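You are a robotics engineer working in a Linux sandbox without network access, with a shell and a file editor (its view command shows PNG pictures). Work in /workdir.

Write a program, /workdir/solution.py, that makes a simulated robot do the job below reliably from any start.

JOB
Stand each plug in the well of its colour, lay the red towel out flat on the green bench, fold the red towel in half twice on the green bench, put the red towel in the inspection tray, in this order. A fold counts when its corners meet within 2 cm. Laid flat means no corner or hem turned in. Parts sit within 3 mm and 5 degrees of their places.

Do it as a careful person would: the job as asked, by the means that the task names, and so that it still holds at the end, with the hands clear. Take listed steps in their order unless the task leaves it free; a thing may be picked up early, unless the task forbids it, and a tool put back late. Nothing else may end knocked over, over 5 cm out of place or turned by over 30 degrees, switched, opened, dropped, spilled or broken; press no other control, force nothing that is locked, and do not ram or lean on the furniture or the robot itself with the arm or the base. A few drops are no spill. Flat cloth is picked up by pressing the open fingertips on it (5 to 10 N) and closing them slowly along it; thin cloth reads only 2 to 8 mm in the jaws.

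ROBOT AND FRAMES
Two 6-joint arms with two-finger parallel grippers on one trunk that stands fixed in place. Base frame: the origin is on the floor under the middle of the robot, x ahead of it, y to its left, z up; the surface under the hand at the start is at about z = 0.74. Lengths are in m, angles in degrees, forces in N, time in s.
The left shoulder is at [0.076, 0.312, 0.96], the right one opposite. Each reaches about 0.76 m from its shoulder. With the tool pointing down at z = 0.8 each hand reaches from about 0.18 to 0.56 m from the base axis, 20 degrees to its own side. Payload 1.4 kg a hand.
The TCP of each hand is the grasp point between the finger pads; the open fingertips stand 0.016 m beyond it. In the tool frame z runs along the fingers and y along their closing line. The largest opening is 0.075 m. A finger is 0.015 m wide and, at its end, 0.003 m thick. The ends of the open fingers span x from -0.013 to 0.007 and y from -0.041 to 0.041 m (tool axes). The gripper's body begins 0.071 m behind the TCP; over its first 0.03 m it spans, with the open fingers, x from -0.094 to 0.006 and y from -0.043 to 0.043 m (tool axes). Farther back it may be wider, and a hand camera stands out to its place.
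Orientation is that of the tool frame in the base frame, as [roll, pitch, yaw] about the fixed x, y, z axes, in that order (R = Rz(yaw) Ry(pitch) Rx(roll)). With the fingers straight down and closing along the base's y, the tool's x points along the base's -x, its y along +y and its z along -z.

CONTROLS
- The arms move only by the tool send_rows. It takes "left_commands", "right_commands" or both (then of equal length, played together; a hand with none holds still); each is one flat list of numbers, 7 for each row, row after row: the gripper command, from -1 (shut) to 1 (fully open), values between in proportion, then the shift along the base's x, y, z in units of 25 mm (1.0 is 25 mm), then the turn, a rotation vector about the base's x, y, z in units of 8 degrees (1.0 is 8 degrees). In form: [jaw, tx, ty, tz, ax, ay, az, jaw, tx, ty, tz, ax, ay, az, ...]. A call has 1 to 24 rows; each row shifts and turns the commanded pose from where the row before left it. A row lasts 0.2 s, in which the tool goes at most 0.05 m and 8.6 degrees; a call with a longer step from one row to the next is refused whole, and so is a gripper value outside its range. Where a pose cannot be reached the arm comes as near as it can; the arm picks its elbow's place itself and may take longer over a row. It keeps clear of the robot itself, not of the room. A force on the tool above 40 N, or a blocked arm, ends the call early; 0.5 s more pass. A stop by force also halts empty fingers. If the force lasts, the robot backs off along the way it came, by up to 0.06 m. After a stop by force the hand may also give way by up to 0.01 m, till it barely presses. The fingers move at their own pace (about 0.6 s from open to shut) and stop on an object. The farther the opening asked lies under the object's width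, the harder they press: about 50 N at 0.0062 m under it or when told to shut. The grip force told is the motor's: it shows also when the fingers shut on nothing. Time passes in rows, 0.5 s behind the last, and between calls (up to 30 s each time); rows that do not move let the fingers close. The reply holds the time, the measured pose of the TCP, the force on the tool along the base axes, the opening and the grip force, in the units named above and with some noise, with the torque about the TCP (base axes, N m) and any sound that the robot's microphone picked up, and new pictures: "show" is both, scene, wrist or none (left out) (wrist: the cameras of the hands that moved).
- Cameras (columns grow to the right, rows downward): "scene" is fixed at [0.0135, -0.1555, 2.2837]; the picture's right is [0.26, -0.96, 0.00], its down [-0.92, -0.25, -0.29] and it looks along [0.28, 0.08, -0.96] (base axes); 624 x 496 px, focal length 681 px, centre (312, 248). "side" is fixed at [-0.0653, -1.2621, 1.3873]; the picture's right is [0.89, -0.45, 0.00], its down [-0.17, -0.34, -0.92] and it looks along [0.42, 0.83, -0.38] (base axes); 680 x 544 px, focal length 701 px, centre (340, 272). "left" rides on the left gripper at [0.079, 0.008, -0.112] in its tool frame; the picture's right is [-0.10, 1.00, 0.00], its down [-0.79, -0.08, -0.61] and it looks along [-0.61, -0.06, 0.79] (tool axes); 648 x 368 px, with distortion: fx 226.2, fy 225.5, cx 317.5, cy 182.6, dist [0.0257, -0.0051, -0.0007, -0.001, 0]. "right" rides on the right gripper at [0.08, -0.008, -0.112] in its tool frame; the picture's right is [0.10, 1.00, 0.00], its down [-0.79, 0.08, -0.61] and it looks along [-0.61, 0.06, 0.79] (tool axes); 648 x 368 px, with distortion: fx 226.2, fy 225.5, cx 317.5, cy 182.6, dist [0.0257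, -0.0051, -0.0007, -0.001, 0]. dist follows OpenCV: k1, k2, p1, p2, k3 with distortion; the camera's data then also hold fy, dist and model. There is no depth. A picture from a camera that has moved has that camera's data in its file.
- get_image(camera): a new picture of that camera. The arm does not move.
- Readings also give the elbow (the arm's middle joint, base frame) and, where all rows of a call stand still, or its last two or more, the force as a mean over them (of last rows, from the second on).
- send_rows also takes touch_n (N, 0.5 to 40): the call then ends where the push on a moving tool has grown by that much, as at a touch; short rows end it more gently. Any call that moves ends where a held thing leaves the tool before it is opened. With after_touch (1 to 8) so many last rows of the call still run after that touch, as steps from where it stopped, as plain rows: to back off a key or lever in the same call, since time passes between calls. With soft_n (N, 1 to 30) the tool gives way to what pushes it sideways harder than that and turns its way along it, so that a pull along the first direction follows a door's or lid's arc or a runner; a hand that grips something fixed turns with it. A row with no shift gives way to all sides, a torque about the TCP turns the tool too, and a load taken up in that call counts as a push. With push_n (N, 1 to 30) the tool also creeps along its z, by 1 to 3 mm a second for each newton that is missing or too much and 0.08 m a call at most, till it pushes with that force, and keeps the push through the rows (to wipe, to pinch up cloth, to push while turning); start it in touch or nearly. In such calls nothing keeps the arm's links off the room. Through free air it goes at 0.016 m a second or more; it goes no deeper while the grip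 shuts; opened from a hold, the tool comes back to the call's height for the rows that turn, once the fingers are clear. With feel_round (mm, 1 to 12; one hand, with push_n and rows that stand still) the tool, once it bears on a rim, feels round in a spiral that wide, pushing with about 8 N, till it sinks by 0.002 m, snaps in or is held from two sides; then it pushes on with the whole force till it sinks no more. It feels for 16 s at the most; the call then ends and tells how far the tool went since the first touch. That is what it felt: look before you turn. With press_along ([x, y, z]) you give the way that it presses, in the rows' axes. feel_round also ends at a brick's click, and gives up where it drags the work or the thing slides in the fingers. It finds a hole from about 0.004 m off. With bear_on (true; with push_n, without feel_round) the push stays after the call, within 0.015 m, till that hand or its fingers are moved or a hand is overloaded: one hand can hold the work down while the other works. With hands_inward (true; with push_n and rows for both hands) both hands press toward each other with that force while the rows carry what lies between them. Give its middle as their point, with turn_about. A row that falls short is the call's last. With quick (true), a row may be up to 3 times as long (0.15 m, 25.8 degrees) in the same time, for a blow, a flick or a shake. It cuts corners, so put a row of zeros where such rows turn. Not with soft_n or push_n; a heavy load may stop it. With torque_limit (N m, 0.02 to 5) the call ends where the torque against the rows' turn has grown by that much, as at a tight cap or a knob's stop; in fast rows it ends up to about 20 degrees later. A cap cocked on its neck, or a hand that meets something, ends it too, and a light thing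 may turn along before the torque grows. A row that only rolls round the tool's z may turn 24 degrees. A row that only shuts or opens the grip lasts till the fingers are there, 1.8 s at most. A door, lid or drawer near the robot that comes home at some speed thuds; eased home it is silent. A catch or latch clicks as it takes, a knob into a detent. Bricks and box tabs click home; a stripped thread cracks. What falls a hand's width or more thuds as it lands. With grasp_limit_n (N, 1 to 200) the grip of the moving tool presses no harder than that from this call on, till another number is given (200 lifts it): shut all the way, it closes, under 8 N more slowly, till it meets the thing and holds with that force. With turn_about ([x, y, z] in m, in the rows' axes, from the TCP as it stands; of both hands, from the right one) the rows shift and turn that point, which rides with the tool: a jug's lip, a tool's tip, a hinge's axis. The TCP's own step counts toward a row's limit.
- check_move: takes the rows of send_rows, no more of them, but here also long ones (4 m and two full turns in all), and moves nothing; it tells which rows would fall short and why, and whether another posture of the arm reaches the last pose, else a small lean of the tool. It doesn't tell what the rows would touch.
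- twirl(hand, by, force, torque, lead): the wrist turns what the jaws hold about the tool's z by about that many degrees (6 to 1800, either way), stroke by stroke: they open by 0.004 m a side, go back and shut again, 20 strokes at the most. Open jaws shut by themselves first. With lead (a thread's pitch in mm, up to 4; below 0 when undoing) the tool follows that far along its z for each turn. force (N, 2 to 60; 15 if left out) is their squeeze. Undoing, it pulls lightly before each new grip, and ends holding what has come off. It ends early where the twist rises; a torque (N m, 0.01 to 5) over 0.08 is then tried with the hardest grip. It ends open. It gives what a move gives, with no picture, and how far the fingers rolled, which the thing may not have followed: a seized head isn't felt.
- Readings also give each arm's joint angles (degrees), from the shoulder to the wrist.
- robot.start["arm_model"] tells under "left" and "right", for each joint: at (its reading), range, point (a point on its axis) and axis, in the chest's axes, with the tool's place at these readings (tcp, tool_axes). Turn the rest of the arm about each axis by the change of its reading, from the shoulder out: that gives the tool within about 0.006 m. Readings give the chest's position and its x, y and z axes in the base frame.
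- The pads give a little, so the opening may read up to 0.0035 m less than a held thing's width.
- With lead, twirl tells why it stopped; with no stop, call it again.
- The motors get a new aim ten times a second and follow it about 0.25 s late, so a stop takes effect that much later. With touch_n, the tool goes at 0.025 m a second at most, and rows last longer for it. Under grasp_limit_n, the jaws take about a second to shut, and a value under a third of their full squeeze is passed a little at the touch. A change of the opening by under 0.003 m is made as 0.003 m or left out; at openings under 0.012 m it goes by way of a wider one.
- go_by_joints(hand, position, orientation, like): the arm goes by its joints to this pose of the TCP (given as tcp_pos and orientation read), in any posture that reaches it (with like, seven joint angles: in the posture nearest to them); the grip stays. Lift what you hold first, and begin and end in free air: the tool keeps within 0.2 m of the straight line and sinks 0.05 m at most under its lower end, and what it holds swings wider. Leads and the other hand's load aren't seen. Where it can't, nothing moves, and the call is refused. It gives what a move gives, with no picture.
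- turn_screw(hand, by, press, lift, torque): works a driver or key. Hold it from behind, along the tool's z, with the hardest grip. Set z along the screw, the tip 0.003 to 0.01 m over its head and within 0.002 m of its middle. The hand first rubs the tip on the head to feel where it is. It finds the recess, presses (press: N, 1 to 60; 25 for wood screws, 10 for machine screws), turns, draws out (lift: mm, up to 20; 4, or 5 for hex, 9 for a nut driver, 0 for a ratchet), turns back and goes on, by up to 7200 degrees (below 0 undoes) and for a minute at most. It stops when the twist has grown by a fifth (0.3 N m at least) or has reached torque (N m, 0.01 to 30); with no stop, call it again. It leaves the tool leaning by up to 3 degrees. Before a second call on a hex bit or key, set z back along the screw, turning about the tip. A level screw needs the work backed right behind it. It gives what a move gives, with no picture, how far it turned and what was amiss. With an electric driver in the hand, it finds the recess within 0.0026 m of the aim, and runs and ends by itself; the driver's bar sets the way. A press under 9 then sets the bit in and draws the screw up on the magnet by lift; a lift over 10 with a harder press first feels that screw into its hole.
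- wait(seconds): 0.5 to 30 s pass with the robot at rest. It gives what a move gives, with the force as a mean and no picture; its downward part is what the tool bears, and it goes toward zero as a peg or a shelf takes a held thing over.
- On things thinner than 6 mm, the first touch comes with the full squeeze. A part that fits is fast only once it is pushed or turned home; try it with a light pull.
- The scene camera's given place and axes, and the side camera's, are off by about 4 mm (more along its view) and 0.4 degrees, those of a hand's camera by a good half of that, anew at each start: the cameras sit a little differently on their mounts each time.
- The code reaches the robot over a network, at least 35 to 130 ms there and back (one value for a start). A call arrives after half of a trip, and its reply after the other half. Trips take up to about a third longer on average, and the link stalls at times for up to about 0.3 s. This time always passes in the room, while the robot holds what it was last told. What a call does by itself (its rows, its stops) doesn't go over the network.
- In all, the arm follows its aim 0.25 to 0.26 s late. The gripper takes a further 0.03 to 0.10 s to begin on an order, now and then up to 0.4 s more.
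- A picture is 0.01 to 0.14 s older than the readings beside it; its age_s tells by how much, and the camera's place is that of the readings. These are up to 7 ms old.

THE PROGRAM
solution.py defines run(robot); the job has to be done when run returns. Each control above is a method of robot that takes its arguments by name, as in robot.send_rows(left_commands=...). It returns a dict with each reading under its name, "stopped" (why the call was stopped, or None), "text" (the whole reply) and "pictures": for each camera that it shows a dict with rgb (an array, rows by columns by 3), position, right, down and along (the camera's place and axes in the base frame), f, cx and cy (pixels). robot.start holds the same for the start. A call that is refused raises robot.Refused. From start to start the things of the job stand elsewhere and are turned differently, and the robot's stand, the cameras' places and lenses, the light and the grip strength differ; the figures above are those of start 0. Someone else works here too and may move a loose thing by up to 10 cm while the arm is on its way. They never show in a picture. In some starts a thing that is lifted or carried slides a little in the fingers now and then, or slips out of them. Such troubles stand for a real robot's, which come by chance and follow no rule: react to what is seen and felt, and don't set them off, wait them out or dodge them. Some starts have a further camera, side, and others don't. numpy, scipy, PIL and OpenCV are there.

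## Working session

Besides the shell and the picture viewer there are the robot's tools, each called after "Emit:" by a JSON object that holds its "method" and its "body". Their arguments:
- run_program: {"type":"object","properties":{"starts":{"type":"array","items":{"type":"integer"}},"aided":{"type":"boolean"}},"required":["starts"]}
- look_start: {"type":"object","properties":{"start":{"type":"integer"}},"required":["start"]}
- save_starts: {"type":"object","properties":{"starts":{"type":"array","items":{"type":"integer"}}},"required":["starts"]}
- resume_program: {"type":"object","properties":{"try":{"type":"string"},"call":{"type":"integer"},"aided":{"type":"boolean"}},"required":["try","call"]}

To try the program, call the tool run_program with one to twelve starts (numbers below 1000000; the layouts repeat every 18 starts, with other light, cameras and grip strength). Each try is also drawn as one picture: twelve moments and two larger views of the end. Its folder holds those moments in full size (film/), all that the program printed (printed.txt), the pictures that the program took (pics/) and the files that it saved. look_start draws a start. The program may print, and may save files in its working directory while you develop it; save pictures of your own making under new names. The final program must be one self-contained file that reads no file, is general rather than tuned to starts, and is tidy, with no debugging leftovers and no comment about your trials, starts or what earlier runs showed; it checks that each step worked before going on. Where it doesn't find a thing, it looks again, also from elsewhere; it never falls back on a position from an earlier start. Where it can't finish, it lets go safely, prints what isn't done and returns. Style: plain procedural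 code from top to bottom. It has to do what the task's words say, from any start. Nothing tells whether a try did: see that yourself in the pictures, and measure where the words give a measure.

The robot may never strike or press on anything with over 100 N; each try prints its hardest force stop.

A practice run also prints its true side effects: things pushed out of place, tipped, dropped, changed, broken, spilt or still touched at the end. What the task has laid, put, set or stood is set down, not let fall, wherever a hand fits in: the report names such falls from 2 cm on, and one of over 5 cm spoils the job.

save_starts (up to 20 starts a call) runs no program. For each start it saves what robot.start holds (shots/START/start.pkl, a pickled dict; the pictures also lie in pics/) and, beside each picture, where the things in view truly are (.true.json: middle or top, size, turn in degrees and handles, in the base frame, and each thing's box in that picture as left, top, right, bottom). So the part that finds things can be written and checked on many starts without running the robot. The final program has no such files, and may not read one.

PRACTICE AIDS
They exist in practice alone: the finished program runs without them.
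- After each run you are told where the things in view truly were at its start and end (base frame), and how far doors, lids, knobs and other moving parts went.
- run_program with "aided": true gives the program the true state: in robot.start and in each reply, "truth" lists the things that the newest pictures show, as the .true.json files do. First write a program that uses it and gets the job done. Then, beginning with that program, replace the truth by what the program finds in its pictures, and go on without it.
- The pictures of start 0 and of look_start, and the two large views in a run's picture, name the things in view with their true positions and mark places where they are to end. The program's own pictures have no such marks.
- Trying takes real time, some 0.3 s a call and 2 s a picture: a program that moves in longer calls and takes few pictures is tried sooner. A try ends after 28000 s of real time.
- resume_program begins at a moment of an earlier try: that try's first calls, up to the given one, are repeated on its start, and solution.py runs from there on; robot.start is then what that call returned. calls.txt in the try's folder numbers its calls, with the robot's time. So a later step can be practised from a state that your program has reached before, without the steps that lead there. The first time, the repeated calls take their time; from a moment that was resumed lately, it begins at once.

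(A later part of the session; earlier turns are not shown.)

```bash
cd /workdir; cat src/70_cloth_moves* src/72_outline*
```

```text
# ---------------------------------------------------------------- handling cloth

def wrapped(angle):
    return (angle + np.pi) % (2 * np.pi) - np.pi


def tip(job, hand):
    place, axes = pose(job, hand)
    return place + TIP * axes[:, 2]


def tool_yaw(axes):
    return heading(axes[:, 1]) - np.pi / 2


def ground_place(point, axes):
    """Where the TCP is when the lowest part of the fingertips is at this point."""
    return point - axes @ [np.interp(axes[2, 0], [-0.15, 0.15], [0.006, -0.010]), 0, TIP]


def elbow_is_bent(q, axes):
    """A straight arm reads forces badly; the less the hand leans, the more easily it can bend the elbow by leaning."""
    return np.degrees(q[2]) > np.interp(-axes[2, 2], [0.3, 0.75, 1.0], [34, 48, 58])


def pinch_holds(job, around, hand, spots, leans=(0, 12, 24, 36, 46, 54, -15, -30)):
    """Ways for a hand to pinch cloth, the best first. Each spot gives a point, the heading that the jaws close along,
    their opening and a cost."""
    holds = []
    on_bench = [spot for spot in spots
                if np.all((np.abs(spot.point) + np.abs(direction(spot.closing)) * spot.opening / 2)[:2] < BENCH_HALF - 0.004)]
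    for spot, side in itertools.product(on_bench, (-90, 90)):
        yaw, ways = spot.closing + np.radians(side), []
        for lean in leans:
            axes = tool_axes(yaw, np.radians(lean))
            place = ground_place(spot.point + 0.003 * EZ, axes)
            cost = pose_cost(job, around, hand, place, axes) + (lean / 18) ** 2 + spot.cost
            cost += 5 * (not elbow_is_bent(motor_joints(job, hand, place + 0.03 * EZ, axes), axes))
            ways.append(Record(**{**vars(spot), "cost": cost}, hand=hand, yaw=yaw, axes=axes))
        holds.append(min(ways, key=lambda way: way.cost))
    return sorted((hold for hold in holds if hold.cost < np.inf), key=lambda hold: hold.cost)


def corner_holds(job, around, hand, corner):
    """Ways to pinch the very tip of a corner: one finger pins it, the other sweeps it up from the bench."""
    spots = []
    for turn in np.radians([0, -22, 22, -45, 45]):
        closing = direction(heading(corner.inward) + turn)
        spots.append(Record(point=corner.tip + 0.023 * corner.inward + (0.007 * abs(turn) - 0.015) * closing,
                            closing=heading(closing), opening=0.030, cost=(turn / 0.6) ** 2, corner=corner))
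    return pinch_holds(job, around, hand, spots)


def dipped(axes, inward, dip):
    """These axes, tipped so that the outer finger is the lower one; or the inner finger, if the dip is negative."""
    return rotation(np.cross(inward, EZ) * dip) @ axes


def press(job, poses, push):
    """Bring the fingertips of one hand or of both from close above to these poses, and press them down."""
    above = {hand: [(place + 0.02 * EZ, axes)] for hand, (place, axes) in poses.items()}
    move(job, above, speed=0.08, rest=1)
    for hand in poses:
        settle(job, hand, *above[hand][0])
    move(job, {hand: [(place + 0.001 * EZ, axes)] for hand, (place, axes) in poses.items()}, speed=0.04, touch_n=TOUCH)
    send(job, {hand: [[jaw(job, hand), 0, 0, 0, 0, 0, 0]] * 4 for hand in poses}, push_n=push, press_along=[0, 0, -1])


def rub(job, creeps, opening, squeeze=FULL_SQUEEZE):
    """Close or open the jaws slowly while the fingertips press on the cloth; each hand creeps with them by so much
    for each unit that they close."""
    for hand in creeps:
        job.arms[hand].opening, job.arms[hand].least_width = opening, -1.0
    for _ in range(4):
        now = max(job.reply[hand + "_grip_width"] for hand in creeps)
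        widths = np.r_[np.arange(now, max(opening, 0.0125), 0.012 if opening > now else -0.006), [opening] * (1 if opening > now else 3)]
        rows = {hand: [[2 * width / FULL_OPEN - 1, *job.frame @ creep * -opened / 0.025, 0, 0, 0]
                       for width, opened in zip(widths[1:], np.diff(widths))] for hand, creep in creeps.items()}
        if send(job, rows, push_n=FIRM_PUSH, press_along=[0, 0, -1], grasp_limit_n=squeeze) or now < 0.0125:
            break
    [state(job, hand, "pinched", tip(job, hand)) for hand in creeps]  #DEV


def rise(job, hands, by):
    move(job, {hand: [(pose(job, hand)[0] + by * EZ, pose(job, hand)[1])] for hand in hands}, speed=0.05, rest=1)


def pinch(job, hand, place, axes, creep):
    """Pinch up some cloth firmly. True if the hand has some."""
    press(job, {hand: (place, axes)}, FIRM_PUSH)
    rub(job, {hand: creep}, 0.0)
    rise(job, [hand], 0.015)
    job.arms[hand].least_width = CLOTH_LEAST / 2 if job.reply[hand + "_grip_width"] > CLOTH_LEAST else -1.0
    return is_holding(job, hand)


def take_corner(job, hold, top_first=False):
    """Look at the place of a hold from close by, as it may have moved, and pinch it; after a miss, a little farther in.
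    With both fingers on the cloth, they take only the top one of two corners."""
    hand, corner, offset, closing = hold.hand, Record(**vars(hold.corner)), hold.point - hold.corner.tip, direction(hold.closing)
    tries = [(0.019, 0.030, 0.0)] * top_first + [(farther, 0.030 + farther / 2, 0.04) for farther in (0.0, 0.003, 0.008, 0.015)]
    for attempt, (farther, opening, dip) in enumerate(tries):
        axes = dipped(hold.axes, closing, dip)
        place = ground_place(corner.tip + offset + farther * corner.inward, axes)
        job.arms[hand].opening = opening
        travel(job, hand, place + 0.07 * EZ, axes, height=0.06 if attempt else 0.10, rest=1)
        view = hand_view(job, hand)
        moved = corner_shift(view, corner)
        note("corner moved", moved)  #DEV
        if moved is None:
            return False
        corner.tip = corner.tip + moved
        if pinch(job, hand, place + moved - at_height(drift(job, hand, view), 0.0), axes, 0.6 * closing):
            hold.point = corner.tip + offset + farther * corner.inward
            return True
    return False


def body_height(job, hand, q):
    """How far the arm and the hand, but for its fingers, stay above the bench."""
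    middles, radii = arm_balls(job, hand, q, 0.01)
    return (middles[:, 2] - radii)[10:].min()


def eased(job, hand, point, axes):
    """The pose with the fingertips at this point, leant from these axes no more than the arm's reach asks; or None."""
    across = np.cross(direction(heading(point - arm_base(job, hand))), EZ)
    leans = [across * lean for lean in range(-72, 125, 4)] + [job.frame[1] * lean for lean in range(4, 45, 4)]
    for lean in sorted(leans, key=length):
        leant = rotation(np.radians(lean)) @ axes
        q = motor_joints(job, hand, point - TIP * leant[:, 2], leant)
        if slack(q) > 4 and elbow_is_bent(q, leant) and room(job, hand, q, 0.01) > 0.008 and body_height(job, hand, q) > 0.012:
            return point - TIP * leant[:, 2], leant
    return None


def upright(job, hand, point, yaw=None):
    """A key for tip_paths: the fingers point down at this point, and are turned as near to a yaw as the wrist allows."""
    out = heading(point - arm_base(job, hand))
    return np.asarray(point, float), tool_axes(out if yaw is None else out + np.clip(wrapped(yaw - out), -1.9, 1.9))


def arms_meet(job, joints):
    """Whether two arms with shut jaws come too close while they go in step through these joint angles."""
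    return len(joints) == 2 and any(arm_gap(*(arm_balls(job, hand, q, 0.01) for hand, q in zip(joints, qs))) < 0.003
                                    for qs in zip(*joints.values()))


def tip_paths(job, keys, starts=None):
    """Poses that lead the fingertips of hands in step and in straight lines through keys (a point and the wanted axes);
    None if that cannot be done."""
    stops = {}
    for hand in keys:
        poses = [starts[hand] if starts else pose(job, hand)] + [eased(job, hand, *key) for key in keys[hand]]
        if any(stop is None for stop in poses):
            return None
        stops[hand] = np.array([np.r_[place + TIP * axes[:, 2], motor_joints(job, hand, place, axes)] for place, axes in poses])
    if arms_meet(job, {hand: rows[1:, 3:] for hand, rows in stops.items()}):
        return None
    spans = np.max([np.maximum(length(steps[:, :3]) / 0.029, np.abs(steps[:, 3:]).max(1) / 0.13)
                    for steps in (np.diff(rows, axis=0) for rows in stops.values())], 0)
    paths = {hand: [eased(job, hand, row[:3], true_pose(job, hand, row[3:])[1])
                    for a, b, span in zip(rows, rows[1:], spans) for row in np.linspace(a, b, 2 + int(span))[1:]]
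             for hand, rows in stops.items()}
    if any(step is None for path in paths.values() for step in path):
        return None
    return None if arms_meet(job, {hand: [motor_joints(job, hand, *step) for step in paths[hand]] for hand in paths}) else paths


def pursue(job, paths, **options):
    """Lead hands along paths. Cloth that settles in the jaws stops the call as if it were lost; go on from there."""
    for _ in range(5):
        if move(job, paths, **options) or "left the tool" not in job.reply["stopped"]:
            return
        done = np.argmin(np.sum([[length(place - pose(job, hand)[0]) for place, _ in paths[hand]] for hand in paths], 0))
        paths = {hand: path[done:] for hand, path in paths.items()}


def lead(job, keys, **options):
    paths = tip_paths(job, keys)
    if paths is None:
        raise Trouble("the towel cannot be led that way")
    pursue(job, paths, **options)


def set_down(job):
    """Let go of the towel well inside the bench, where it cannot slide off the edge."""
    tips = {hand: tip(job, hand) for hand in HANDS if is_holding(job, hand)}
    inward = max([-0.15 - point[0] for point in tips.values()] + [0.0])
    paths = inward and tip_paths(job, {hand: [(at_height(point + inward * EX, max(point[2], 0.08)), pose(job, hand)[1])]
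                                       for hand, point in tips.items()})
    try:
        if paths:
            pursue(job, paths, speed=0.10)
        let_go(job)
    except Slipped:
        set_down(job)


def let_go(job, hands=HANDS):
    """Lower what the hands hold to the bench, open the jaws gently and rise clear of the cloth."""
    for hand in hands:
        if is_holding(job, hand) and tip(job, hand)[2] > 0.06:
            go_vertically(job, hand, 0.05)
    shut = [hand for hand in hands if job.reply[hand + "_grip_width"] < 0.015]
    if shut:
        set_jaws(job, shut, 0.03, rows=3)
    for hand in hands:
        if tip(job, hand)[2] < 0.09:
            go_vertically(job, hand, 0.10)


def go_vertically(job, hand, height):
    place, axes = pose(job, hand)
    goal = at_height(tip(job, hand), height)
    move(job, tip_paths(job, {hand: [(goal, axes)]}) or {hand: [(goal - TIP * axes[:, 2], axes)]}, speed=0.08)


# ---------------------------------------------------------------- the towel's outline

def towel_in(view, z=0.004):
    """What a view shows of the towel: the places that it covers, its outline (anticlockwise), middle and area; or None."""
    red = (top_view(view, view.red, z) > 0.5) & (top_view(view, view.hidden, z) < 0.5)
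    parts = blobs(grown(shrunk(grown(red, 1), 2), 1))
    if not parts or parts[0].sum() * CELL ** 2 < 0.002:
        return None
    covered = ndimage.binary_fill_holes(parts[0])
    points = at_height(map_place(np.argwhere(covered)), 0.0)
    border = cv2.findContours(covered.astype(np.uint8), cv2.RETR_EXTERNAL, cv2.CHAIN_APPROX_NONE)[0][0][:, 0, ::-1]
    return Record(covered=covered, points=points, outline=at_height(map_place(border), 0.0),
                  middle=points.mean(0), area=len(points) * CELL ** 2)


def corner_near(towel, end):
    """A tip of the outline, the way inward from it, and the angle that the towel fills round it."""
    near = towel.points[length(towel.points - end) < 0.045]
    return Record(tip=end, inward=unit(near.mean(0) - end), angle=2 * len(near) * CELL ** 2 / 0.045 ** 2)


def outermost(towel, outward):
    out = towel.outline @ outward
    end = towel.outline[np.argmax(out)]
    return corner_near(towel, towel.outline[(out > out.max() - 0.002) & (length(towel.outline - end) < 0.01)].mean(0))


def corner_shift(view, corner):
    """How far from its known place a close view shows a corner; None if it doesn't show it."""
    steps = np.arange(-0.05, 0.05, 0.001)
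    points = corner.tip + at_height(np.stack(np.meshgrid(steps, steps), -1), 0.003)
    pixels = project(view, points)
    red = shrunk((sample(view.red, pixels) > 0.35) & (sample(view.hidden, pixels) < 0.5) & in_picture(view, pixels), 1)
    offsets = at_height(points[red] - corner.tip, 0.0)
    if len(offsets) < 100:
        return None
    out = -offsets @ corner.inward - 0.25 * np.abs(offsets @ np.cross(EZ, corner.inward))
    moved = offsets[out > out.max() - 0.002].mean(0)
    return moved - 0.001 * corner.inward if length(moved) < 0.04 else None


def outline_corners(towel):
    """The tips of the outline, anticlockwise."""
    corners = []
    for corner in sorted((outermost(towel, direction(angle)) for angle in np.radians(np.arange(0, 360, 15))), key=lambda corner: corner.angle):
        if all(length(corner.tip - other.tip) > 0.035 for other in corners):
            corners.append(corner)
    return sorted(corners, key=lambda corner: heading(corner.tip - towel.middle))


def hems(towel):
    """Pairs of tips that may be the two ends of one side of the towel, with the towel on the left of the way from
    the first to the second; the likeliest first. The far one is best: it trailed when the towel was laid out."""
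    found = []
    for first, second in itertools.permutations(outline_corners(towel), 2):
        span, along = length(second.tip - first.tip), unit(second.tip - first.tip)
        beyond = np.max((towel.outline - first.tip) @ np.cross(along, EZ))
        chord = np.linspace(first.tip, second.tip, 12)
        wavy = length(chord[:, None] - towel.outline).min(1).max()
        if 0.24 < span < 0.38 and beyond < 0.035 and wavy < 0.045:
            blunt = sum((max(np.degrees(corner.angle) - 105, 0) / 15) ** 2 + (max(75 - np.degrees(corner.angle), 0) / 30) ** 2
                        for corner in (first, second))
            short = (max(TOWEL_SIDE - 0.015 - span, 0) / 0.03) ** 2
            found.append(Record(cost=blunt + short + (max(beyond, wavy) / 0.025) ** 2 + 1.5 * (1 - along[1]), ends=(first, second)))
    return sorted(found, key=lambda hem: hem.cost)


def four_corners(towel):
    """The corners (anticlockwise) of a towel that lies about as a rectangle. Beside its tip, each has the place where
    the lines of its two sides meet."""
    middle, short, long, yaw = bounding_rectangle(towel.outline)
    offsets, lines = towel.outline - at_height(middle, 0.0), []
    for side in range(4):
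        out, along = direction(yaw + side * np.pi / 2), direction(yaw + (side + 1) * np.pi / 2)
        near = (np.abs(offsets @ along) < 0.38 * (long, short)[side % 2]) & (offsets @ out > 0)
        slope, reach = np.polyfit(offsets[near] @ along, offsets[near] @ out + CELL / 2, 1) if near.sum() > 4 else (0.0, 0.0)
        lines.append(np.r_[(out - slope * along)[:2], reach])
    corners = []
    for side in range(4):
        pair, outward = np.array([lines[side - 1], lines[side]]), direction(yaw + (side - 0.5) * np.pi / 2)
        meeting = at_height(middle + np.linalg.lstsq(pair[:, :2], pair[:, 2], rcond=None)[0], 0.0)
        end = outermost(towel, outward).tip
        corners.append(Record(tip=end, inward=-outward, meeting=meeting, missing=(meeting - end) @ outward))
    return corners


def corner_pairs(towel):
    """Each two corners, with the share that their distance is short of the flat towel's; the shortest first."""
    corners = four_corners(towel)
    pairs = [Record(corners=(corners[a], corners[b]),
                    short=1 - length(corners[a].meeting - corners[b].meeting) / TOWEL_SIDE / np.sqrt(1 + (b - a == 2)))
             for a, b in itertools.combinations(range(4), 2)]
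    return sorted(pairs, key=lambda pair: -pair.short)


def sides_of(towel):
    """The near, right, far and left side of a towel that lies about as a rectangle: the middle, the way inward and the length."""
    corners = four_corners(towel)
    sides = [Record(tip=(a.meeting + b.meeting) / 2, inward=unit(np.cross(EZ, b.meeting - a.meeting)), span=length(b.meeting - a.meeting))
             for a, b in zip(corners, corners[1:] + corners[:1])]
    near = int(np.argmax([side.inward[0] for side in sides]))
    return sides[near:] + sides[:near]


def fills_rectangle(towel):
    _, short, long, _ = bounding_rectangle(towel.outline)
    return towel.area > 0.82 * short * long


def is_flat(towel, allowance=1.0):
    """Whether the outline is the whole square: no corner is missing, and no ridge draws two corners together."""
    note("FLAT", round(towel.area / TOWEL_SIDE ** 2, 3), fills_rectangle(towel) and (np.array([c.missing for c in four_corners(towel)]) * 1000, np.array([p.short for p in corner_pairs(towel)]) * 100))  #DEV
    return (fills_rectangle(towel) and towel.area > 0.955 * TOWEL_SIDE ** 2 and corner_pairs(towel)[0].short < SPAN_SHORT * allowance
            and max(corner.missing for corner in four_corners(towel)) < CORNER_MISSING * allowance)


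def has_shape(towel, folds, leeway=0.0):
    """Whether the outline is that of the towel laid flat and folded in half so many times."""
    if not fills_rectangle(towel):
        return False
    spans = np.sort([side.span for side in sides_of(towel)])
    missing = max(corner.missing for corner in four_corners(towel))
    note("SHAPE", folds, round(towel.area / TOWEL_SIDE ** 2, 3), spans * 1000, missing * 1000)  #DEV
    over = spans - TOWEL_SIDE * np.where(np.arange(4) < 2 * folds, 0.5, 1.0)
    return (over.min() > -0.015 and over.max() < 0.012 + 0.004 * folds and missing < 0.0125 + 0.004 * folds + leeway
            and towel.area > (0.955 - 0.04 * folds) * TOWEL_SIDE ** 2 / 2 ** folds)


def shows_towel(view, towel):
    """Whether a hand's view shows the towel where it was."""
    near = length(map_points()[..., :2] - view.tool[0][:2]) < 0.16
    seen = near & (top_view(view, 1 - view.hidden, 0.006) > 0.99)
    wrong = seen & ((top_view(view, view.red, 0.010) > 0.3) & ~grown(towel.covered, 8)
                    | (top_view(view, view.bench) > 0.5) & shrunk(towel.covered, 6))
    note("  wrong", round(wrong.sum() * CELL ** 2 * 1e4, 1))  #DEV
    return wrong.sum() * CELL ** 2 < 0.0015


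def find_towel(job):
    """The towel as the scene camera shows it, or else as a hand's camera does."""
    towel = towel_in(look_at_bench(job))
    towel_truth(job, "look"); side_shot(job)  #DEV
    for x, y in itertools.product((-0.25, 0.0), (0.0, 0.3, -0.3)):
        point = None if towel else next(viewpoints(job, np.array([x, y, 0.0])), None)
        if point:
            travel(job, point.hand, point.place, point.axes, rest=1)
            towel = towel_in(scene_view(job)) or towel_in(hand_view(job, point.hand))
    if towel is None:
        raise Trouble("the towel was not found")
    return towel
```

```bash
cd /workdir; cat src/00_head* src/74_spread* src/75_slide* src/90_run*
```

```text
"""Stand six plugs in their wells, then flatten a towel, fold it twice and lay it in the tray.

All places are kept in the bench frame: origin in the middle of the bench top, x away from
the robot, y to its left, z up. Lengths are in m.
"""
import itertools
from types import SimpleNamespace as Record

import cv2
import numpy as np
from scipy import ndimage
from scipy.optimize import least_squares

EX, EY, EZ = np.eye(3)
HANDS = ("left", "right")

# The things of the job.
BENCH_Z = 0.74
BENCH_HALF = np.array([0.3497, 0.4593])
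BENCH_BEVEL = 0.0012
RACK_TOP = 0.024
RACK_HALF = np.array([0.0385, 0.1203])
WELLS_MIDDLE = np.array([0.0078, 0.0019, 0.0])
WELL_PITCH = 0.040
WELL_FLOOR = 0.008
TRAY_FLOOR = 0.004
TRAY_AHEAD = 0.161
TRAY_HALF = 0.119
COLOURS = ("white", "yellow", "orange", "green", "blue", "black")
FOOT_RADIUS = {colour: 0.009 + 0.0015 * i for i, colour in enumerate(COLOURS)}
FOOT_TOP = 0.020
PLUG_TOP = 0.056
PLUG_ROW = ([-0.012, -0.112, 0.0], [0.012, 0.112, WELL_FLOOR + PLUG_TOP])
HANDLE_RADIUS = 0.0072
LYING_HEIGHT = 0.0095
LYING_TILT = dict(zip(COLOURS, np.radians([93, 96, 97, 100, 100, 94])))
TOWEL_SIDE = 0.352

# The robot.
ARM_BASE = {"left": np.array([0.06, 0.3, 0.96]), "right": np.array([0.06, -0.3, 0.96])}
SHOULDER_OUT, UPPER_ARM, FOREARM, WRIST = 0.02, 0.264, 0.2523, 0.074
FOREARM_BEND = np.radians(13.76)
TCP_FROM_WRIST = np.array([0.044, 0.0, 0.1665])
JOINT_RANGE = np.radians([[-148, 148], [-88, 118], [22, 175], [-88, 88], [-88, 88], [-118, 118]])
SLAB = ([-0.10, -0.43, 0.797], [0.16, 0.43, 0.86])
POST = ([-0.14, -0.05, 0.0], [-0.02, 0.05, 2.0])
FULL_OPEN = 0.075
TIP = 0.016

# Handling the plugs.
GRIP_HEIGHT = 0.045
PLUG_OPENING = 0.030
CARRY_RISE = 0.09
RELAY_COST = 3.0
HOLDS = list(itertools.product(HANDS, (0, 12, 24, 36, 46, 54, 60, -15, -30, -42, -48)))
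TOUCH = 12.0

# Handling the towel.
CLOTH_LEAST = 0.0007
LONGEST_HANG = 0.47
LIGHT_PUSH, FIRM_PUSH = 4.0, 8.0
FULL_SQUEEZE = 200
SLIDE_OPENING = 0.070
CORNER_MISSING = 0.011
SPAN_SHORT = 0.022

# The map of the bench: x down the rows, y along the columns.
CELL = 0.002
MAP_HALF = BENCH_HALF + 0.10


class Trouble(Exception):
    """A step of the job could not be done."""


class Slipped(Exception):
    """A hand has lost what it held."""


# ---------------------------------------------------------------- spreading the towel

def between_arms(job):
    return (arm_base(job, "left") + arm_base(job, "right")) / 2


def lay_lane(job, span):
    """The far and the near end of the free way along which a towel of this width is laid out."""
    y = np.clip(between_arms(job)[1], job.rack[1] + TRAY_HALF + 0.055 + span / 2, BENCH_HALF[1] - 0.04 - span / 2)
    xs = np.arange(-BENCH_HALF[0] + 0.035, 0.08, 0.005)
    lines = np.stack(np.meshgrid(xs, y + np.linspace(-0.5, 0.5, 5) * span, 0.07, indexing="ij"), -1).reshape(len(xs), -1, 3)
    gaps = fixed_distance(job, lines).min(1)
    return np.array([xs[gaps > 0.03][-1], y, 0.0]), np.array([xs[gaps > 0.048][0], y, 0.0])


def lay_stops(job, span, margin):
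    """The way of the middle between two hands that hang the towel up and lay it out toward the robot, up to a margin
    from the lane's end. Held by a hem it is as deep as it is wide; held across, the wider it is the less deep."""
    depth = min(TOWEL_SIDE - 0.008, 0.12 / span)
    far, near = lay_lane(job, span)
    near[0] += margin
    far[0] = min(far[0], near[0] + max(depth + 0.06, 0.32))
    down = max(near[0] + 0.03, far[0] - 0.06 - 1.2 * depth)
    return np.array([[x, near[1], z] for x, z in ((far[0], depth + 0.04), (far[0], depth + 0.008), (far[0] - 0.05, depth - 0.022),
                                                 (down, 0.045), (near[0], 0.022), (near[0], 0.006))])


def hang_keys(job, plan):
    """Keys that lift the towel from two holds and bring it to the start of its way, stretched all along."""
    left, right = (hold.point for hold in plan.holds)
    span, line = length((left - right)[:2]), heading(left - right)
    turn, start, end = wrapped(np.pi / 2 - line), (left + right) / 2, lay_stops(job, span, plan.margin)[0]
    keys = {}
    for hold, side in zip(plan.holds, (0.5, -0.5)):
        keys[hold.hand] = [(at_height(hold.point, 0.04), hold.axes)]
        for share in np.linspace(0, 1, 2 + int(abs(turn) / 0.25)):
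            middle = at_height(start + share * (end - start), np.interp(share, [0, 0.5], [0.12, end[2]]))
            keys[hold.hand].append(upright(job, hold.hand, middle + side * span * direction(line + share * turn),
                                           plan.yaws[hold.hand] - (1 - share) * turn))
    return keys


def lay_keys(job, plan, span):
    return {hand: [upright(job, hand, middle + side * span * EY, plan.yaws[hand]) for middle in lay_stops(job, span, plan.margin)[1:]]
            for hand, side in zip(HANDS, (0.5, -0.5))}


def draw_taut(job):
    """Move the hands apart until the cloth between them pulls. Returns the span at which it is just straight."""
    for step in range(24):
        line, span = unit(tip(job, "left") - tip(job, "right")), length(tip(job, "left") - tip(job, "right"))
        pulls = [-side * np.array(job.reply[hand + "_force"]) @ job.frame @ line for hand, side in zip(HANDS, (1, -1))]
        if step and min(pulls) > 4:
            note("  taut", step, span, np.array(pulls))  #DEV
            return span - 0.004
        if span > 0.53 or not send(job, {hand: [[-1, *job.frame @ line * side * 0.1, 0, 0, 0]] * 2 + [[-1, 0, 0, 0, 0, 0, 0]] * 2
                                         for hand, side in zip(HANDS, (1, -1))}):
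            break
    raise Trouble("the towel does not pull between the hands")


def lay_out(job, plan):
    """Lift the towel by the two holds of a plan and lay it out. The hands keep hold."""
    lead(job, hang_keys(job, plan), speed=0.12, rest=1)
    keys = lay_keys(job, plan, draw_taut(job))
    side_shot(job); towel_truth(job, "hanging")  #DEV
    lead(job, keys, speed=0.10, rest=1)
    side_shot(job); towel_truth(job, "laid"); note("  tips", tip(job, "left"), tip(job, "right"))  #DEV


def plan_lay(job, choices, inside=None):
    """The best pair of holds (from a list of left and right ones) to lay the towel out by, and the yaws that they
    then take; or None. The corners of a hem are turned to face the side on which a point inside the towel lies.
    Held otherwise, the towel may fall toward the robot, so it is kept away from the edge of the bench."""
    plans, middle = [], lay_lane(job, 0.3)[1] + 0.15 * EX
    for holds in choices:
        line, span = heading(holds[0].point - holds[1].point), length(holds[0].point - holds[1].point)
        turn, yaws, cost = wrapped(np.pi / 2 - line), {}, 0.0
        for hold, side in zip(holds, (0.5, -0.5)):
            yaws[hold.hand] = hold.yaw + turn
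            if inside is not None:
                across = line + np.pi / 2 * np.sign(wrapped(heading(inside - hold.point) - line))
                yaws[hold.hand] += 0.8 * wrapped(across - hold.closing)
            possible = tool_yaw(upright(job, hold.hand, middle + side * span * EY, yaws[hold.hand])[1])
            cost += hold.cost + 4 * abs(wrapped(possible - yaws[hold.hand]))
        plans.append(Record(cost=cost + turn ** 2, holds=holds, yaws=yaws, span=span, margin=0.085 * (inside is None)))
    for plan in sorted(plans, key=lambda plan: plan.cost)[:12]:
        starts = {hold.hand: (ground_place(hold.point, hold.axes), hold.axes) for hold in plan.holds}
        hang, lay = hang_keys(job, plan), lay_keys(job, plan, plan.span)
        if tip_paths(job, {hand: hang[hand] + lay[hand] for hand in HANDS}, starts):
            return plan
    return None


def plan_hem(job, towel, hem):
    around = surroundings(job)
    return plan_lay(job, [holds for ends in (hem.ends, hem.ends[::-1]) for holds in itertools.product(
        *(corner_holds(job, around, hand, end)[:4] for hand, end in zip(HANDS, ends)))], towel.middle)


def take_and_lay(job, plan):
    if all(take_corner(job, hold) for hold in plan.holds):
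        lay_out(job, plan)


def plan_beside(job, kept, corner, inside=None):
    """Plan to lay the towel out by a hold that one hand keeps and by a corner for the other hand."""
    axes = pose(job, kept.hand)[1]
    now = Record(hand=kept.hand, point=tip(job, kept.hand), axes=axes, yaw=tool_yaw(axes), cost=0.0,
                 closing=kept.closing + tool_yaw(axes) - kept.yaw)
    holds = corner_holds(job, surroundings(job), other_hand(kept.hand), corner)[:6]
    return plan_lay(job, [(now, hold) if kept.hand == "left" else (hold, now) for hold in holds], inside)


def drag_keys(job, hand, hanging):
    """Keys to hang the towel up from one hand and draw it out along the bench toward that hand's side."""
    start, way = (job.rack[1] + 0.21, 1) if hand == "left" else (min(arm_base(job, "left")[1], 0.38), -1)
    travel = min(hanging, start - job.rack[1] - 0.15) if hand == "right" else hanging
    stops = ((0.0, hanging + 0.05), (0.0, hanging), (travel - 0.07, hanging - travel + 0.08), (travel + 0.02, hanging - travel + 0.05))
    return [upright(job, hand, np.array([-0.16, start + way * gone, height])) for gone, height in stops]


def plan_drag(job, towel):
    """The best hold to hang the towel up from one hand, or None."""
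    around, holds = surroundings(job), []
    for hand in HANDS:
        keys = drag_keys(job, hand, LONGEST_HANG)
        if all(eased(job, hand, *key) for key in keys):
            effort = 5 * length(keys[0][0] - arm_base(job, hand)) + 20 * keys[-1][0][2]
            holds += [Record(**{**vars(hold), "cost": hold.cost + 1.5 * corner.angle + effort})
                      for corner in outline_corners(towel) for hold in corner_holds(job, around, hand, corner)[:1]]
    return min(holds, key=lambda hold: hold.cost, default=None)


def drag_out(job, hold):
    """Draw the towel out from one hand: its trailing end is then a corner. Returns a plan to take that too, or None."""
    hanging, plan = LONGEST_HANG, None
    for _ in range(2):
        keys, here = drag_keys(job, hold.hand, hanging), tip(job, hold.hand)
        lead(job, {hold.hand: [(here + 0.10 * EZ, pose(job, hold.hand)[1]), upright(job, hold.hand, at_height(here, hanging - 0.05)), keys[0]]}, rest=4)
        lead(job, {hold.hand: keys[1:]}, speed=0.12, rest=1)
        towel = towel_in(scene_view(job))
        towel_truth(job, "dragged")  #DEV
        if towel is None:
            return None
        end = outermost(towel, unit(at_height(keys[0][0] - keys[-1][0], 0.0)))
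        plan, hanging = plan_beside(job, hold, end), length(end.tip - tip(job, hold.hand))
        note("  end", end.tip, hanging, plan and plan.cost)  #DEV
        if hanging > LONGEST_HANG - 0.05 or (plan and plan.cost < 6):
            break
    return plan


def lay_by_ends(job, towel):
    """From any hold, find two corners next to each other and lay the towel out by them. The end that trails from
    one hand is a corner; what trails from that one and the first hold is a corner next to it."""
    hold = plan_drag(job, towel)
    if hold is None:
        raise Trouble("no edge of the towel can be reached")
    first, second = HANDS.index(hold.hand), HANDS.index(other_hand(hold.hand))
    park(job, HANDS[second], away=True)
    plan = take_corner(job, hold) and drag_out(job, hold)
    if not (plan and take_corner(job, plan.holds[second])):
        return
    lay_out(job, plan)
    let_go(job, [hold.hand])
    park(job, hold.hand, lay_lane(job, 0.4)[1] + np.array([[x, y, 0] for x in (0.18, 0.28, 0.38) for y in (-0.12, 0, 0.12)]))
    towel = towel_in(scene_view(job))
    plan = towel and plan_beside(job, plan.holds[second], outermost(towel, EX), towel.middle)
    if plan and take_corner(job, plan.holds[first], top_first=True):
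        lay_out(job, plan)


def move_towel_aside(job):
    """Lift the towel off whatever it may hide, and set it down elsewhere. Returns where it lay, or None."""
    towel = towel_in(look_at_bench(job))
    hold = towel and plan_drag(job, towel)
    if not hold:
        return None
    spots = [np.array([x, y, 0.0]) for x in (-0.22, -0.08) for y in np.arange(-0.02, 0.37, 0.04)]
    ways = [[upright(job, hold.hand, at_height(spot, height)) for height in (LONGEST_HANG, 0.25, 0.05)]
            for spot in sorted(spots, key=lambda spot: -min(length(spot - towel.middle), 0.3))]
    keys = next((way for way in ways if all(eased(job, hold.hand, *key) for key in way)), None)
    park(job, other_hand(hold.hand), away=True)
    try:
        if keys and take_corner(job, hold):
            lead(job, {hold.hand: [(at_height(hold.point, 0.12), hold.axes),
                                   upright(job, hold.hand, at_height(towel.middle, LONGEST_HANG))] + keys}, speed=0.12)
    except Slipped:
        pass
    let_go(job)
    return towel.middle


# ---------------------------------------------------------------- sliding the towel along the bench

def approach(job, towel, poses, opening):
    """Bring hands above these poses and look. Returns the poses less the arms' drift; None if the towel has moved."""
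    middle, found = np.mean([place for place, _ in poses.values()], 0), {}
    for hand, (place, axes) in poses.items():
        job.arms[hand].opening = opening
        apart = unit(place - middle) * max(0.11 - length(place - middle), 0)
        travel(job, hand, place + apart + 0.06 * EZ, axes, beside=bool(found), rest=1)
        view = hand_view(job, hand)
        if not shows_towel(view, towel):
            return None
        found[hand] = place - at_height(drift(job, hand, view), 0.0), axes
    return found


def on_floor(place, axes, floor=0.0):
    """This pose, raised or lowered until the lowest part of the sliding fingertips is at the floor's height."""
    lowest = min(axes[2] @ [x, side * SLIDE_OPENING / 2, TIP] for x in (-0.010, 0.006) for side in (-1, 1))
    return at_height(place, floor - lowest), axes


def plan_slide(job, points, anchor, stops, stretch=0.0):
    """Plan for hands to press on points of the towel and slide it, so that an anchor on it goes through stops;
    each is a place and the turn since the start. The hands may also draw apart. None if that cannot be done."""
    stops = np.array([np.r_[place[:2], turn] for place, turn in [(anchor, 0.0)] + stops])
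    steps = np.vstack([stops[:1]] + [np.linspace(a, b, 2 + int(abs(b[2] - a[2]) / 0.25))[1:] for a, b in zip(stops, stops[1:])])
    choices = {hand: [] for hand in points}
    for hand, yaw in itertools.product(points, np.radians([0, 30, -30, 60, -60, 90, -90])):
        offset = at_height(points[hand] - anchor, 0.0)
        keys = [(at_height(step, 0.004) + rotation(EZ * step[2]) @ (offset + apart * unit(offset)), tool_axes(yaw + step[2]))
                for step, apart in zip(steps, np.linspace(0, stretch / 2, len(steps)))]
        poses = list(itertools.takewhile(bool, (eased(job, hand, *key) for key in keys)))
        leans = np.arccos(np.minimum([-axes[2, 2] for _, axes in poses], 1))
        if len(poses) == len(keys) and leans.max() < 0.9:
            choices[hand].append(Record(cost=abs(yaw) + 3 * leans.mean() + 3 * np.ptp(leans), keys=keys, start=poses[0]))
    for ways in sorted(itertools.product(*choices.values()), key=lambda ways: sum(way.cost for way in ways))[:8]:
        starts = {hand: way.start for hand, way in zip(points, ways)}
        paths = tip_paths(job, {hand: way.keys for hand, way in zip(points, ways)}, starts)
        if paths:
            return Record(cost=sum(way.cost for way in ways), starts=starts, paths=paths)
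    return None


def glide(job, plan, poses):
    """Lead hands that were pressed down at these poses along the paths of a plan."""
    floors = {hand: pose(job, hand)[0][2] - poses[hand][0][2] for hand in poses}
    note("slide", plan.cost, floors)  #DEV
    done = move(job, {hand: [on_floor(*step, floors[hand]) for step in plan.paths[hand]] for hand in poses},
                speed=0.06, push_n=LIGHT_PUSH, press_along=[0, 0, -1])
    [state(job, hand, "slid") for hand in poses]  #DEV
    return done


def slide(job, towel, plan):
    """Carry out a plan to slide the towel; the hands stay on it. True if that was done."""
    poses = plan and approach(job, towel, {hand: on_floor(*start) for hand, start in plan.starts.items()}, SLIDE_OPENING)
    if not poses:
        return False
    press(job, poses, LIGHT_PUSH)
    return glide(job, plan, poses)


def towel_home(job):
    """Where the middle of the towel lies best while it is flat."""
    return lay_lane(job, TOWEL_SIDE)[1] + 0.16 * EX


def plan_comb(job, towel):
    """Plans to draw the towel's near side over the edge of the bench, and to pull it home by its far side."""
    near, _, far, _ = sides_of(towel)
    over = np.clip(TOWEL_SIDE + 0.015 - length(far.tip - near.tip), 0.05, 0.075)
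    lane, square = lay_lane(job, TOWEL_SIDE)[1], -heading(near.inward)
    middle = near.tip + (lane[0] + BENCH_HALF[0] + over) * near.inward
    aside = np.cross(EZ, near.inward) * (near.span / 2 - 0.06)
    end = np.array([lane[0], np.clip(near.tip[1], lane[1] - 0.04, lane[1] + 0.04), 0.0])
    out = plan_slide(job, {"left": middle + aside, "right": middle - aside}, middle, [(end + 0.06 * EX, square), (end, square)])
    middle = end + rotation(EZ * square) @ (far.tip + 0.045 * far.inward - middle)
    aside = rotation(EZ * square) @ np.cross(far.inward, EZ) * (far.span / 2 - 0.06)
    home = towel_home(job) + (TOWEL_SIDE / 2 - 0.045) * EX, np.pi / 2 - heading(aside)
    return out, out and plan_slide(job, {"left": middle + aside, "right": middle - aside}, middle, [home], 0.008)


def comb(job, towel):
    """Let the near side hang over the edge of the bench, where whatever is turned in falls open, and pull it back.
    One hand always presses on the towel, so that it cannot slide off."""
    out, back = plan_comb(job, towel)
    if not back:
        return False
    note("COMB")  #DEV
    if slide(job, towel, out):
        poses = {hand: on_floor(*start) for hand, start in back.starts.items()}
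        for hand, (place, axes) in poses.items():
            go_vertically(job, hand, 0.05)
            move(job, {hand: [(place + 0.05 * EZ, axes)]})
            press(job, {hand: (place, axes)}, LIGHT_PUSH)
        glide(job, back, poses)
    return True


def iron(job, towel):
    """Open each corner that is turned in: one finger pins the towel while the other strokes outward over it."""
    holds, around = [], surroundings(job)
    for corner in four_corners(towel):
        point = corner.meeting + np.clip(2 * corner.missing + 0.015, 0.05, 0.13) * corner.inward
        spots = [Record(point=point, closing=heading(corner.inward) + turn, opening=0.014, cost=(turn / 0.3) ** 2) for turn in (0, -0.4, 0.4)]
        if corner.missing > CORNER_MISSING:
            holds += sorted((hold for hand in HANDS for hold in pinch_holds(job, around, hand, spots)), key=lambda hold: hold.cost)[:1]
    for hold in holds:
        note("IRON", hold.hand, hold.point, hold.cost)  #DEV
        inward = direction(hold.closing)
        axes = dipped(hold.axes, inward, -0.03)
        poses = approach(job, towel, {hold.hand: (ground_place(hold.point, axes), axes)}, hold.opening)
        if not poses:
            break
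        press(job, poses, FIRM_PUSH)
        rub(job, {hold.hand: 0.5 * inward}, FULL_OPEN - 0.001)
    return bool(holds)


def stretch(job, towel):
    """Pull out the ridges between the two corners that they bring nearest together."""
    for pair in corner_pairs(towel):
        ends = sorted((corner.meeting + 0.06 * corner.inward for corner in pair.corners), key=lambda end: -end[1])
        middle = np.mean(ends, 0)
        plan = pair.short > SPAN_SHORT and plan_slide(job, dict(zip(HANDS, ends)), middle, [(middle, 0.0)], 0.02 + 0.5 * pair.short)
        if plan:
            note("STRETCH", pair.short, ends)  #DEV
            slide(job, towel, plan)
            return True
    return False


def smooth(job, towel, done):
    """Do the next step that a towel needs which lies open but for a strip, corners or ridges, and add it to those done.
    False if none is left to try."""
    if towel.area < 0.7 * TOWEL_SIDE ** 2 or not fills_rectangle(towel):
        return False
    near, right, far, left = (TOWEL_SIDE - side.span for side in sides_of(towel))
    steps = [] if max(near, far) > 0.07 else [comb] if max(left, right) > 0.022 else [iron, stretch, comb]
    for step in steps + ([stretch] if comb in done and max(left, right) < 0.04 else []):
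        if done.count(step) < 2 + (step is stretch) and step(job, towel):
            done.append(step)
            return True
    return False


def plan_hem_lay(job, towel):
    plans = [(hem, plan_hem(job, towel, hem)) for hem in hems(towel)[:4] if hem.cost < 6]
    return min(((2 * hem.cost + 0.3 * plan.cost, plan) for hem, plan in plans if plan), key=lambda pair: pair[0], default=(0, None))[1]


def flatten(job):
    """Lay the towel out and smooth it, until it is seen to lie flat where it can be folded."""
    done, hem_lays = [], 0
    for _ in range(50):
        towel = find_towel(job)
        checkpoint(job, "s%d" % DEV.calls)  #DEV
        if is_flat(towel, 1 + 0.1 * len(done)) and plan_fold(job, towel, 0):
            return
        try:
            if not smooth(job, towel, done):
                plan = plan_hem_lay(job, towel) if hem_lays < 3 and towel.area > 0.55 * TOWEL_SIDE ** 2 else None
                done, hem_lays = [], hem_lays + 1 if plan else 0
                note("BY HEM" if plan else "DRAG")  #DEV
                if plan:
                    take_and_lay(job, plan)
                else:
                    lay_by_ends(job, towel)
            let_go(job)
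        except (Slipped, Trouble) as trouble:
            print("Starting again with the towel:", trouble)
            note("SLIPPED", repr(trouble))  #DEV
            set_down(job)
    raise Trouble("the towel would not lie flat")


# ---------------------------------------------------------------- the whole job

def unseen_plugs(job):
    """The colours of the plugs that no close look shows in their wells."""
    unseen = list(COLOURS)
    for point in itertools.islice(viewpoints(job, in_rack(job.rack, WELLS_MIDDLE)), 4):
        travel(job, point.hand, point.place, point.axes, rest=1)
        view = hand_view(job, point.hand)
        unseen = [colour for colour in unseen if not shows_seated(job, view, colour)]
        if not unseen:
            break
    return unseen


def do_towel(job):
    """Flatten the towel, fold it and put it away; begin again from flat whenever a step has spoilt it."""
    for _ in range(8):
        flatten(job)
        try:
            if fold_and_put_away(job):
                return
            print("The towel is not as it should be; starting again from flat.")
        except (Slipped, Trouble) as trouble:
            print("Starting again with the towel:", trouble)
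            set_down(job)
        note("AGAIN")  #DEV
    raise Trouble("the towel is not folded and in the tray")


def run(robot):
    robot = Spy(robot)  #DEV
    job, undone = new_job(robot), ["plugs in their wells", "towel flattened, folded twice and in the tray"]
    try:
        survey(job)
        for hand in HANDS:
            calibrate(job, hand)
        checkpoint(job, "cal")  #DEV
        seat_plugs(job)
        checkpoint(job, "plugs")  #DEV
        undone = undone[1:]
        do_towel(job)
        undone = ["%s plug in its well" % colour for colour in unseen_plugs(job)]
        look_at_bench(job)
    except (Trouble, Slipped, robot.Refused) as trouble:
        print("Stopped:", trouble)
        let_go(job)
    print("Not done: " + "; ".join(undone) if undone else "The job is done.")
```

```bash
cd /workdir; cat dev/go.sh dev/n.sh dev/v.sh dev/build.sh dev/bb.sh dev/variants.py; ls dev | tr '\n' ' '; cat dev/devtools.py 2>/dev/null | head -150
```

```text
#!/bin/bash
# go.sh body.py RUN STATE [CALL] [args]: build an experiment that resumes from that state
cd /workdir; body=$1; run=$2; st=$3; call=$4; shift 4
[ "$call" == "-" ] && call=$(python3 -c "
import re;print([l.split('call')[1].split()[0] for l in open('runs/$run/notes.txt') if 'CHECKPOINT $st ' in l][-1])")
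echo "$run $st $@" >> dev/resume.txt; echo $((call+1)) > dev/call${run##*start}.txt
cat dev/towel_exp.py dev/$body > dev/exp_now.py; dev/build.sh exp_now.py; echo resume $run call $call
#!/bin/bash
cd /workdir; r=$(ls runs | tail -1); grep -v "view \|wrong\|CHECKPOINT\| Z {" runs/$r/notes.txt | sed 's/array//g; s/np.float64//g; s/  */ /g; s/0\.\([0-9][0-9][0-9]\)/.\1/g' | cut -c1-190; cat runs/$r/printed.txt | tail -5
#!/bin/bash
# v.sh wristspec... : wrist crops over side/scene crops of the last run
cd /workdir; r=$(ls runs | tail -1 | cut -c1-3); first=$1; shift; a=""; for x in "$@"; do a="$a $r:$x"; done
python3 dev/wc.py 4 $a; cp dev/a.png dev/b.png; python3 dev/tw.py 1 side,scene 6 260 $first >/dev/null; python3 -c "
import cv2,numpy as np
a,b=cv2.imread('dev/a.png'),cv2.imread('dev/b.png'); w=max(a.shape[1],b.shape[1]); f=lambda i:np.pad(i,((0,0),(0,w-i.shape[1]),(0,0))); cv2.imwrite('dev/a.png',np.vstack([f(b),f(a)]))"
#!/bin/bash
# usage: build.sh [experiment.py]   (dev build)   |   build.sh final
cd /workdir
if [ "$1" == "final" ]; then
  cat src/*.py | grep -v '#DEV$' > solution.py
elif [ -n "$1" ]; then
  cat $(ls src/*.py | grep -v 90_) dev/devtools.py dev/$1 > solution.py
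else
  cat src/*.py dev/devtools.py > solution.py
fi
python3 -m py_compile solution.py && wc -l solution.py
#!/bin/bash
cd /workdir; cat src/*.py dev/devtools.py dev/batch_tail.py dev/variants.py > solution.py; python3 -m py_compile solution.py && wc -l solution.py; python3 -m pyflakes solution.py 2>&1 | head
def variants(n):
    DEV.cap, DEV.toss = 440, True
    k = [54,55,56,57,58,60,61,62,64,65,68,71].index(n)
    vars(PLEATS[1]).update([dict(opening=0.044, lean=0), dict(opening=0.058, lean=0), dict(opening=0.072, lean=36)][k % 3])
    if k % 2: vars(PLEATS[2]).update(opening=0.070, inset=0.020, short=0.036)
76_G_version.py 76_pleat_version.py _all.py a.png all_body.py b.png base0.py batch_tail.py bb.sh build.sh call.txt call14.txt call41.txt call5.txt call6.txt devtools.py ends.py exp_cal.py exp_now.py exp_p1.py exp_p2.py exp_p3.py exp_t1.py exp_t2.py exp_t3.py exp_t4.py exp_t5.py f2.py fit0.py fit1.py fit2.py fit3.py fit4.py fit5.py fit6.py fit7.py fit8.py fits.pkl fl.py go.sh last.sh lays.py lib.py lk.py mk2.py mk3.py mkset.py n.sh obs.pkl pics.py resume.txt scenes0.png scenes1.png scenes2.png set.pkl set2.pkl set3.pkl src_0950 src_1005 src_1120 src_1200 src_1335 src_sweep t1.py t10.py t10_body.py t11.py t11_body.py t12.py t12_body.py t13.py t13_body.py t14.py t14_body.py t15.py t15_body.py t16.py t16_body.py t17.py t17_body.py t18.py t19.py t2.py t20.py t21.py t22.py t23.py t24.py t25.py t26.py t27.py t28.py t29.py t3.py t30.py t31.py t32.py t33.py t34.py t35.py t36.py t37.py t38.py t39.py t3_body.py t4.py t40.py t41.py t42.py t43.py t44.py t45.py t46.py t47.py t48_body.py t49_body.py t4_body.py t5.py t50.py t51.py t52.py t5_body.py t6.py t60.py t61.py t62.py t6_body.py t7.py t7_body.py t8.py t8_body.py t9.py t9_body.py tl.sh towel_exp.py tw.py two.sh v.sh variants.py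 wc.py wr.py wv.py zr.py 

import pickle, os, sys, time
DEV = Record(n=0, notes=None, truth=None, truth0=None, calls=0, force=False, last=None, cap=100000, side=False, wrist=False, t0=time.time())
def note(*a):
    if DEV.notes is None:
        DEV.notes = open('notes.txt', 'w') if os.path.exists('calls.txt') or '/runs/' in os.getcwd() else sys.stdout
    with np.printoptions(precision=3, suppress=True, linewidth=200):
        print('[%d]' % DEV.calls, *[round(float(x), 4) if isinstance(x, (float, np.floating)) else x for x in a], file=DEV.notes, flush=True)
def dev_view(job, name, view, picture):
    if '/runs/' not in os.getcwd(): return
    DEV.n += 1
    os.makedirs('v', exist_ok=True)
    d = {k: v for k, v in vars(view).items() if k not in ('rgb', 'soft', 'light', 'bench', 'wood', 'red', 'hidden', 'shades')}
    d['png'] = cv2.imencode('.png', np.asarray(picture['rgb'])[..., ::-1])[1]
    d['hid'] = cv2.imencode('.png', (view.hidden > 0.5).astype(np.uint8))[1]; d.pop('gripper', None); d.update(rack=job.rack, leaflet=job.leaflet and vars(job.leaflet), truth0=DEV.truth0)
    d.update(truth=DEV.truth, origin=job.origin, frame=job.frame, calls=DEV.calls, name=name)
    pickle.dump(d, open('v/%03d_%s.pkl' % (DEV.n, name), 'wb'))
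    view.tag = DEV.n
class Spy:
    def __init__(s, robot):
        s._r = robot; s.start = robot.start; s.Refused = robot.Refused; DEV.truth = DEV.truth0 = robot.start.get('truth')
    def __getattr__(s, name):
        f = getattr(s._r, name)
        def g(**kw):
            DEV.calls += 1
            if DEV.calls > DEV.cap: note('CAP'); DEV.cap = 100000; raise Trouble('cap') if False else SystemError('call cap')
            r = f(**kw)
            if r.get('pictures'): DEV.truth = r.get('truth')
            if r.get('stopped') and 'touch' not in r['stopped']: note('STOP', r['stopped'][:110])
            for k in r:
                if 'sound' in k or 'heard' in k: note('SOUND', k, r[k])
            return r
        return g
def true_thing(job, name):
    found = [t for t in DEV.truth or [] if t['name'] == name]
    return found[-1] if found else None
def true_frame(truth, frame):
    b = [t for t in truth if t['name'] == 'green bench' and 'top' in t][0]
    yaw = heading(frame[:, 0]); y = np.radians(b['yaw']); y += np.round((yaw - y) / (np.pi / 2)) * np.pi / 2
    return np.array(b['top']), rotation(EZ * y)
def to_bench(job, p):
    o, f = true_frame(DEV.truth0, job.frame) if DEV.truth0 else (job.origin, job.frame)
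    return (np.asarray(p, float) - o) @ f
def checkpoint(job, name):
    note('CHECKPOINT', name, 'call', DEV.calls, 'clock', job.reply.get('clock'))
    pickle.dump(({k: v for k, v in vars(job).items() if k not in ('robot', 'reply')}, DEV.calls), open('state_%s.pkl' % name, 'wb'))
def restore(robot, path):
    d, DEV.calls = pickle.load(open(path, 'rb'))
    job = Record(robot=robot, **d)
    job.reply = robot.wait(seconds=0.5); DEV.calls = int(open('/workdir/dev/call%d.txt' % start_number()).read())
    for h in HANDS:
        if job.reply[h + '_grip_width'] > 0.015: job.arms[h].opening = job.reply[h + '_grip_width']; job.arms[h].least_width = -1.0
    return job
def state(job, h, tag='', *more):
    r = job.reply; note(tag, h, pose(job, h)[0], 'F', r[h + '_force'], 'w', r[h + '_grip_width'], r[h + '_grip_force'], (r['stopped'] or '')[:16], *more)
def true_plug(job, colour):
    t = true_thing(job, colour + ' setting plug')
    return t and (to_bench(job, t['centre']), t['tilt'])
def check_plug(job, colour, fit, foot=None):
    t = true_plug(job, colour)
    note('  plug', colour, fit and round(float(fit.score), 2), fit and t and (fit.foot + 0.028 * fit.up - t[0]) * 1000, t, fit and np.degrees(np.arccos(fit.up[2])), '' if foot is None else (fit.foot - foot) * 1000)
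def check_held(job, hand, colour, view, grip, fit):
    t = true_plug(job, colour)
    note('  held', colour, 'w', job.reply[hand + '_grip_width'], round(float(fit.score), 2), t and ((view.tool[0] + view.tool[1] @ grip + 0.028 * EZ - t[0]) * 1000, (fit.foot + 0.028 * EZ - t[0]) * 1000, t[1]), 'drift', drift(job, hand, view) * 1000)
def towel_truth(job, tag=''):
    t = true_thing(job, 'red towel')
    if not t: return None
    C = to_bench(job, t['own_corners'])
    note('TOWEL', tag, C.ravel(), 'open', t['lies_open'], 'top', round(t['top_z'] - 0.74, 3), 'gaps', np.array([length(a - b) for a, b in itertools.combinations(C, 2)]).round(3) * 1000)
    return C
def side_shot(job, must=False):
    if not DEV.truth0: return
    if 'side' in job.robot.start['pictures'] or DEV.side: job.robot.get_image(camera='side')
    elif must: job.robot.get_image(camera='scene')
def start_number():
    import re
    return int(re.findall(r'start(\d+)', os.getcwd())[-1])

def about_right(towel, folds):
    return fills_rectangle(towel) and 0.8 < towel.area / TOWEL_SIDE ** 2 * 2 ** folds < 1.15
```

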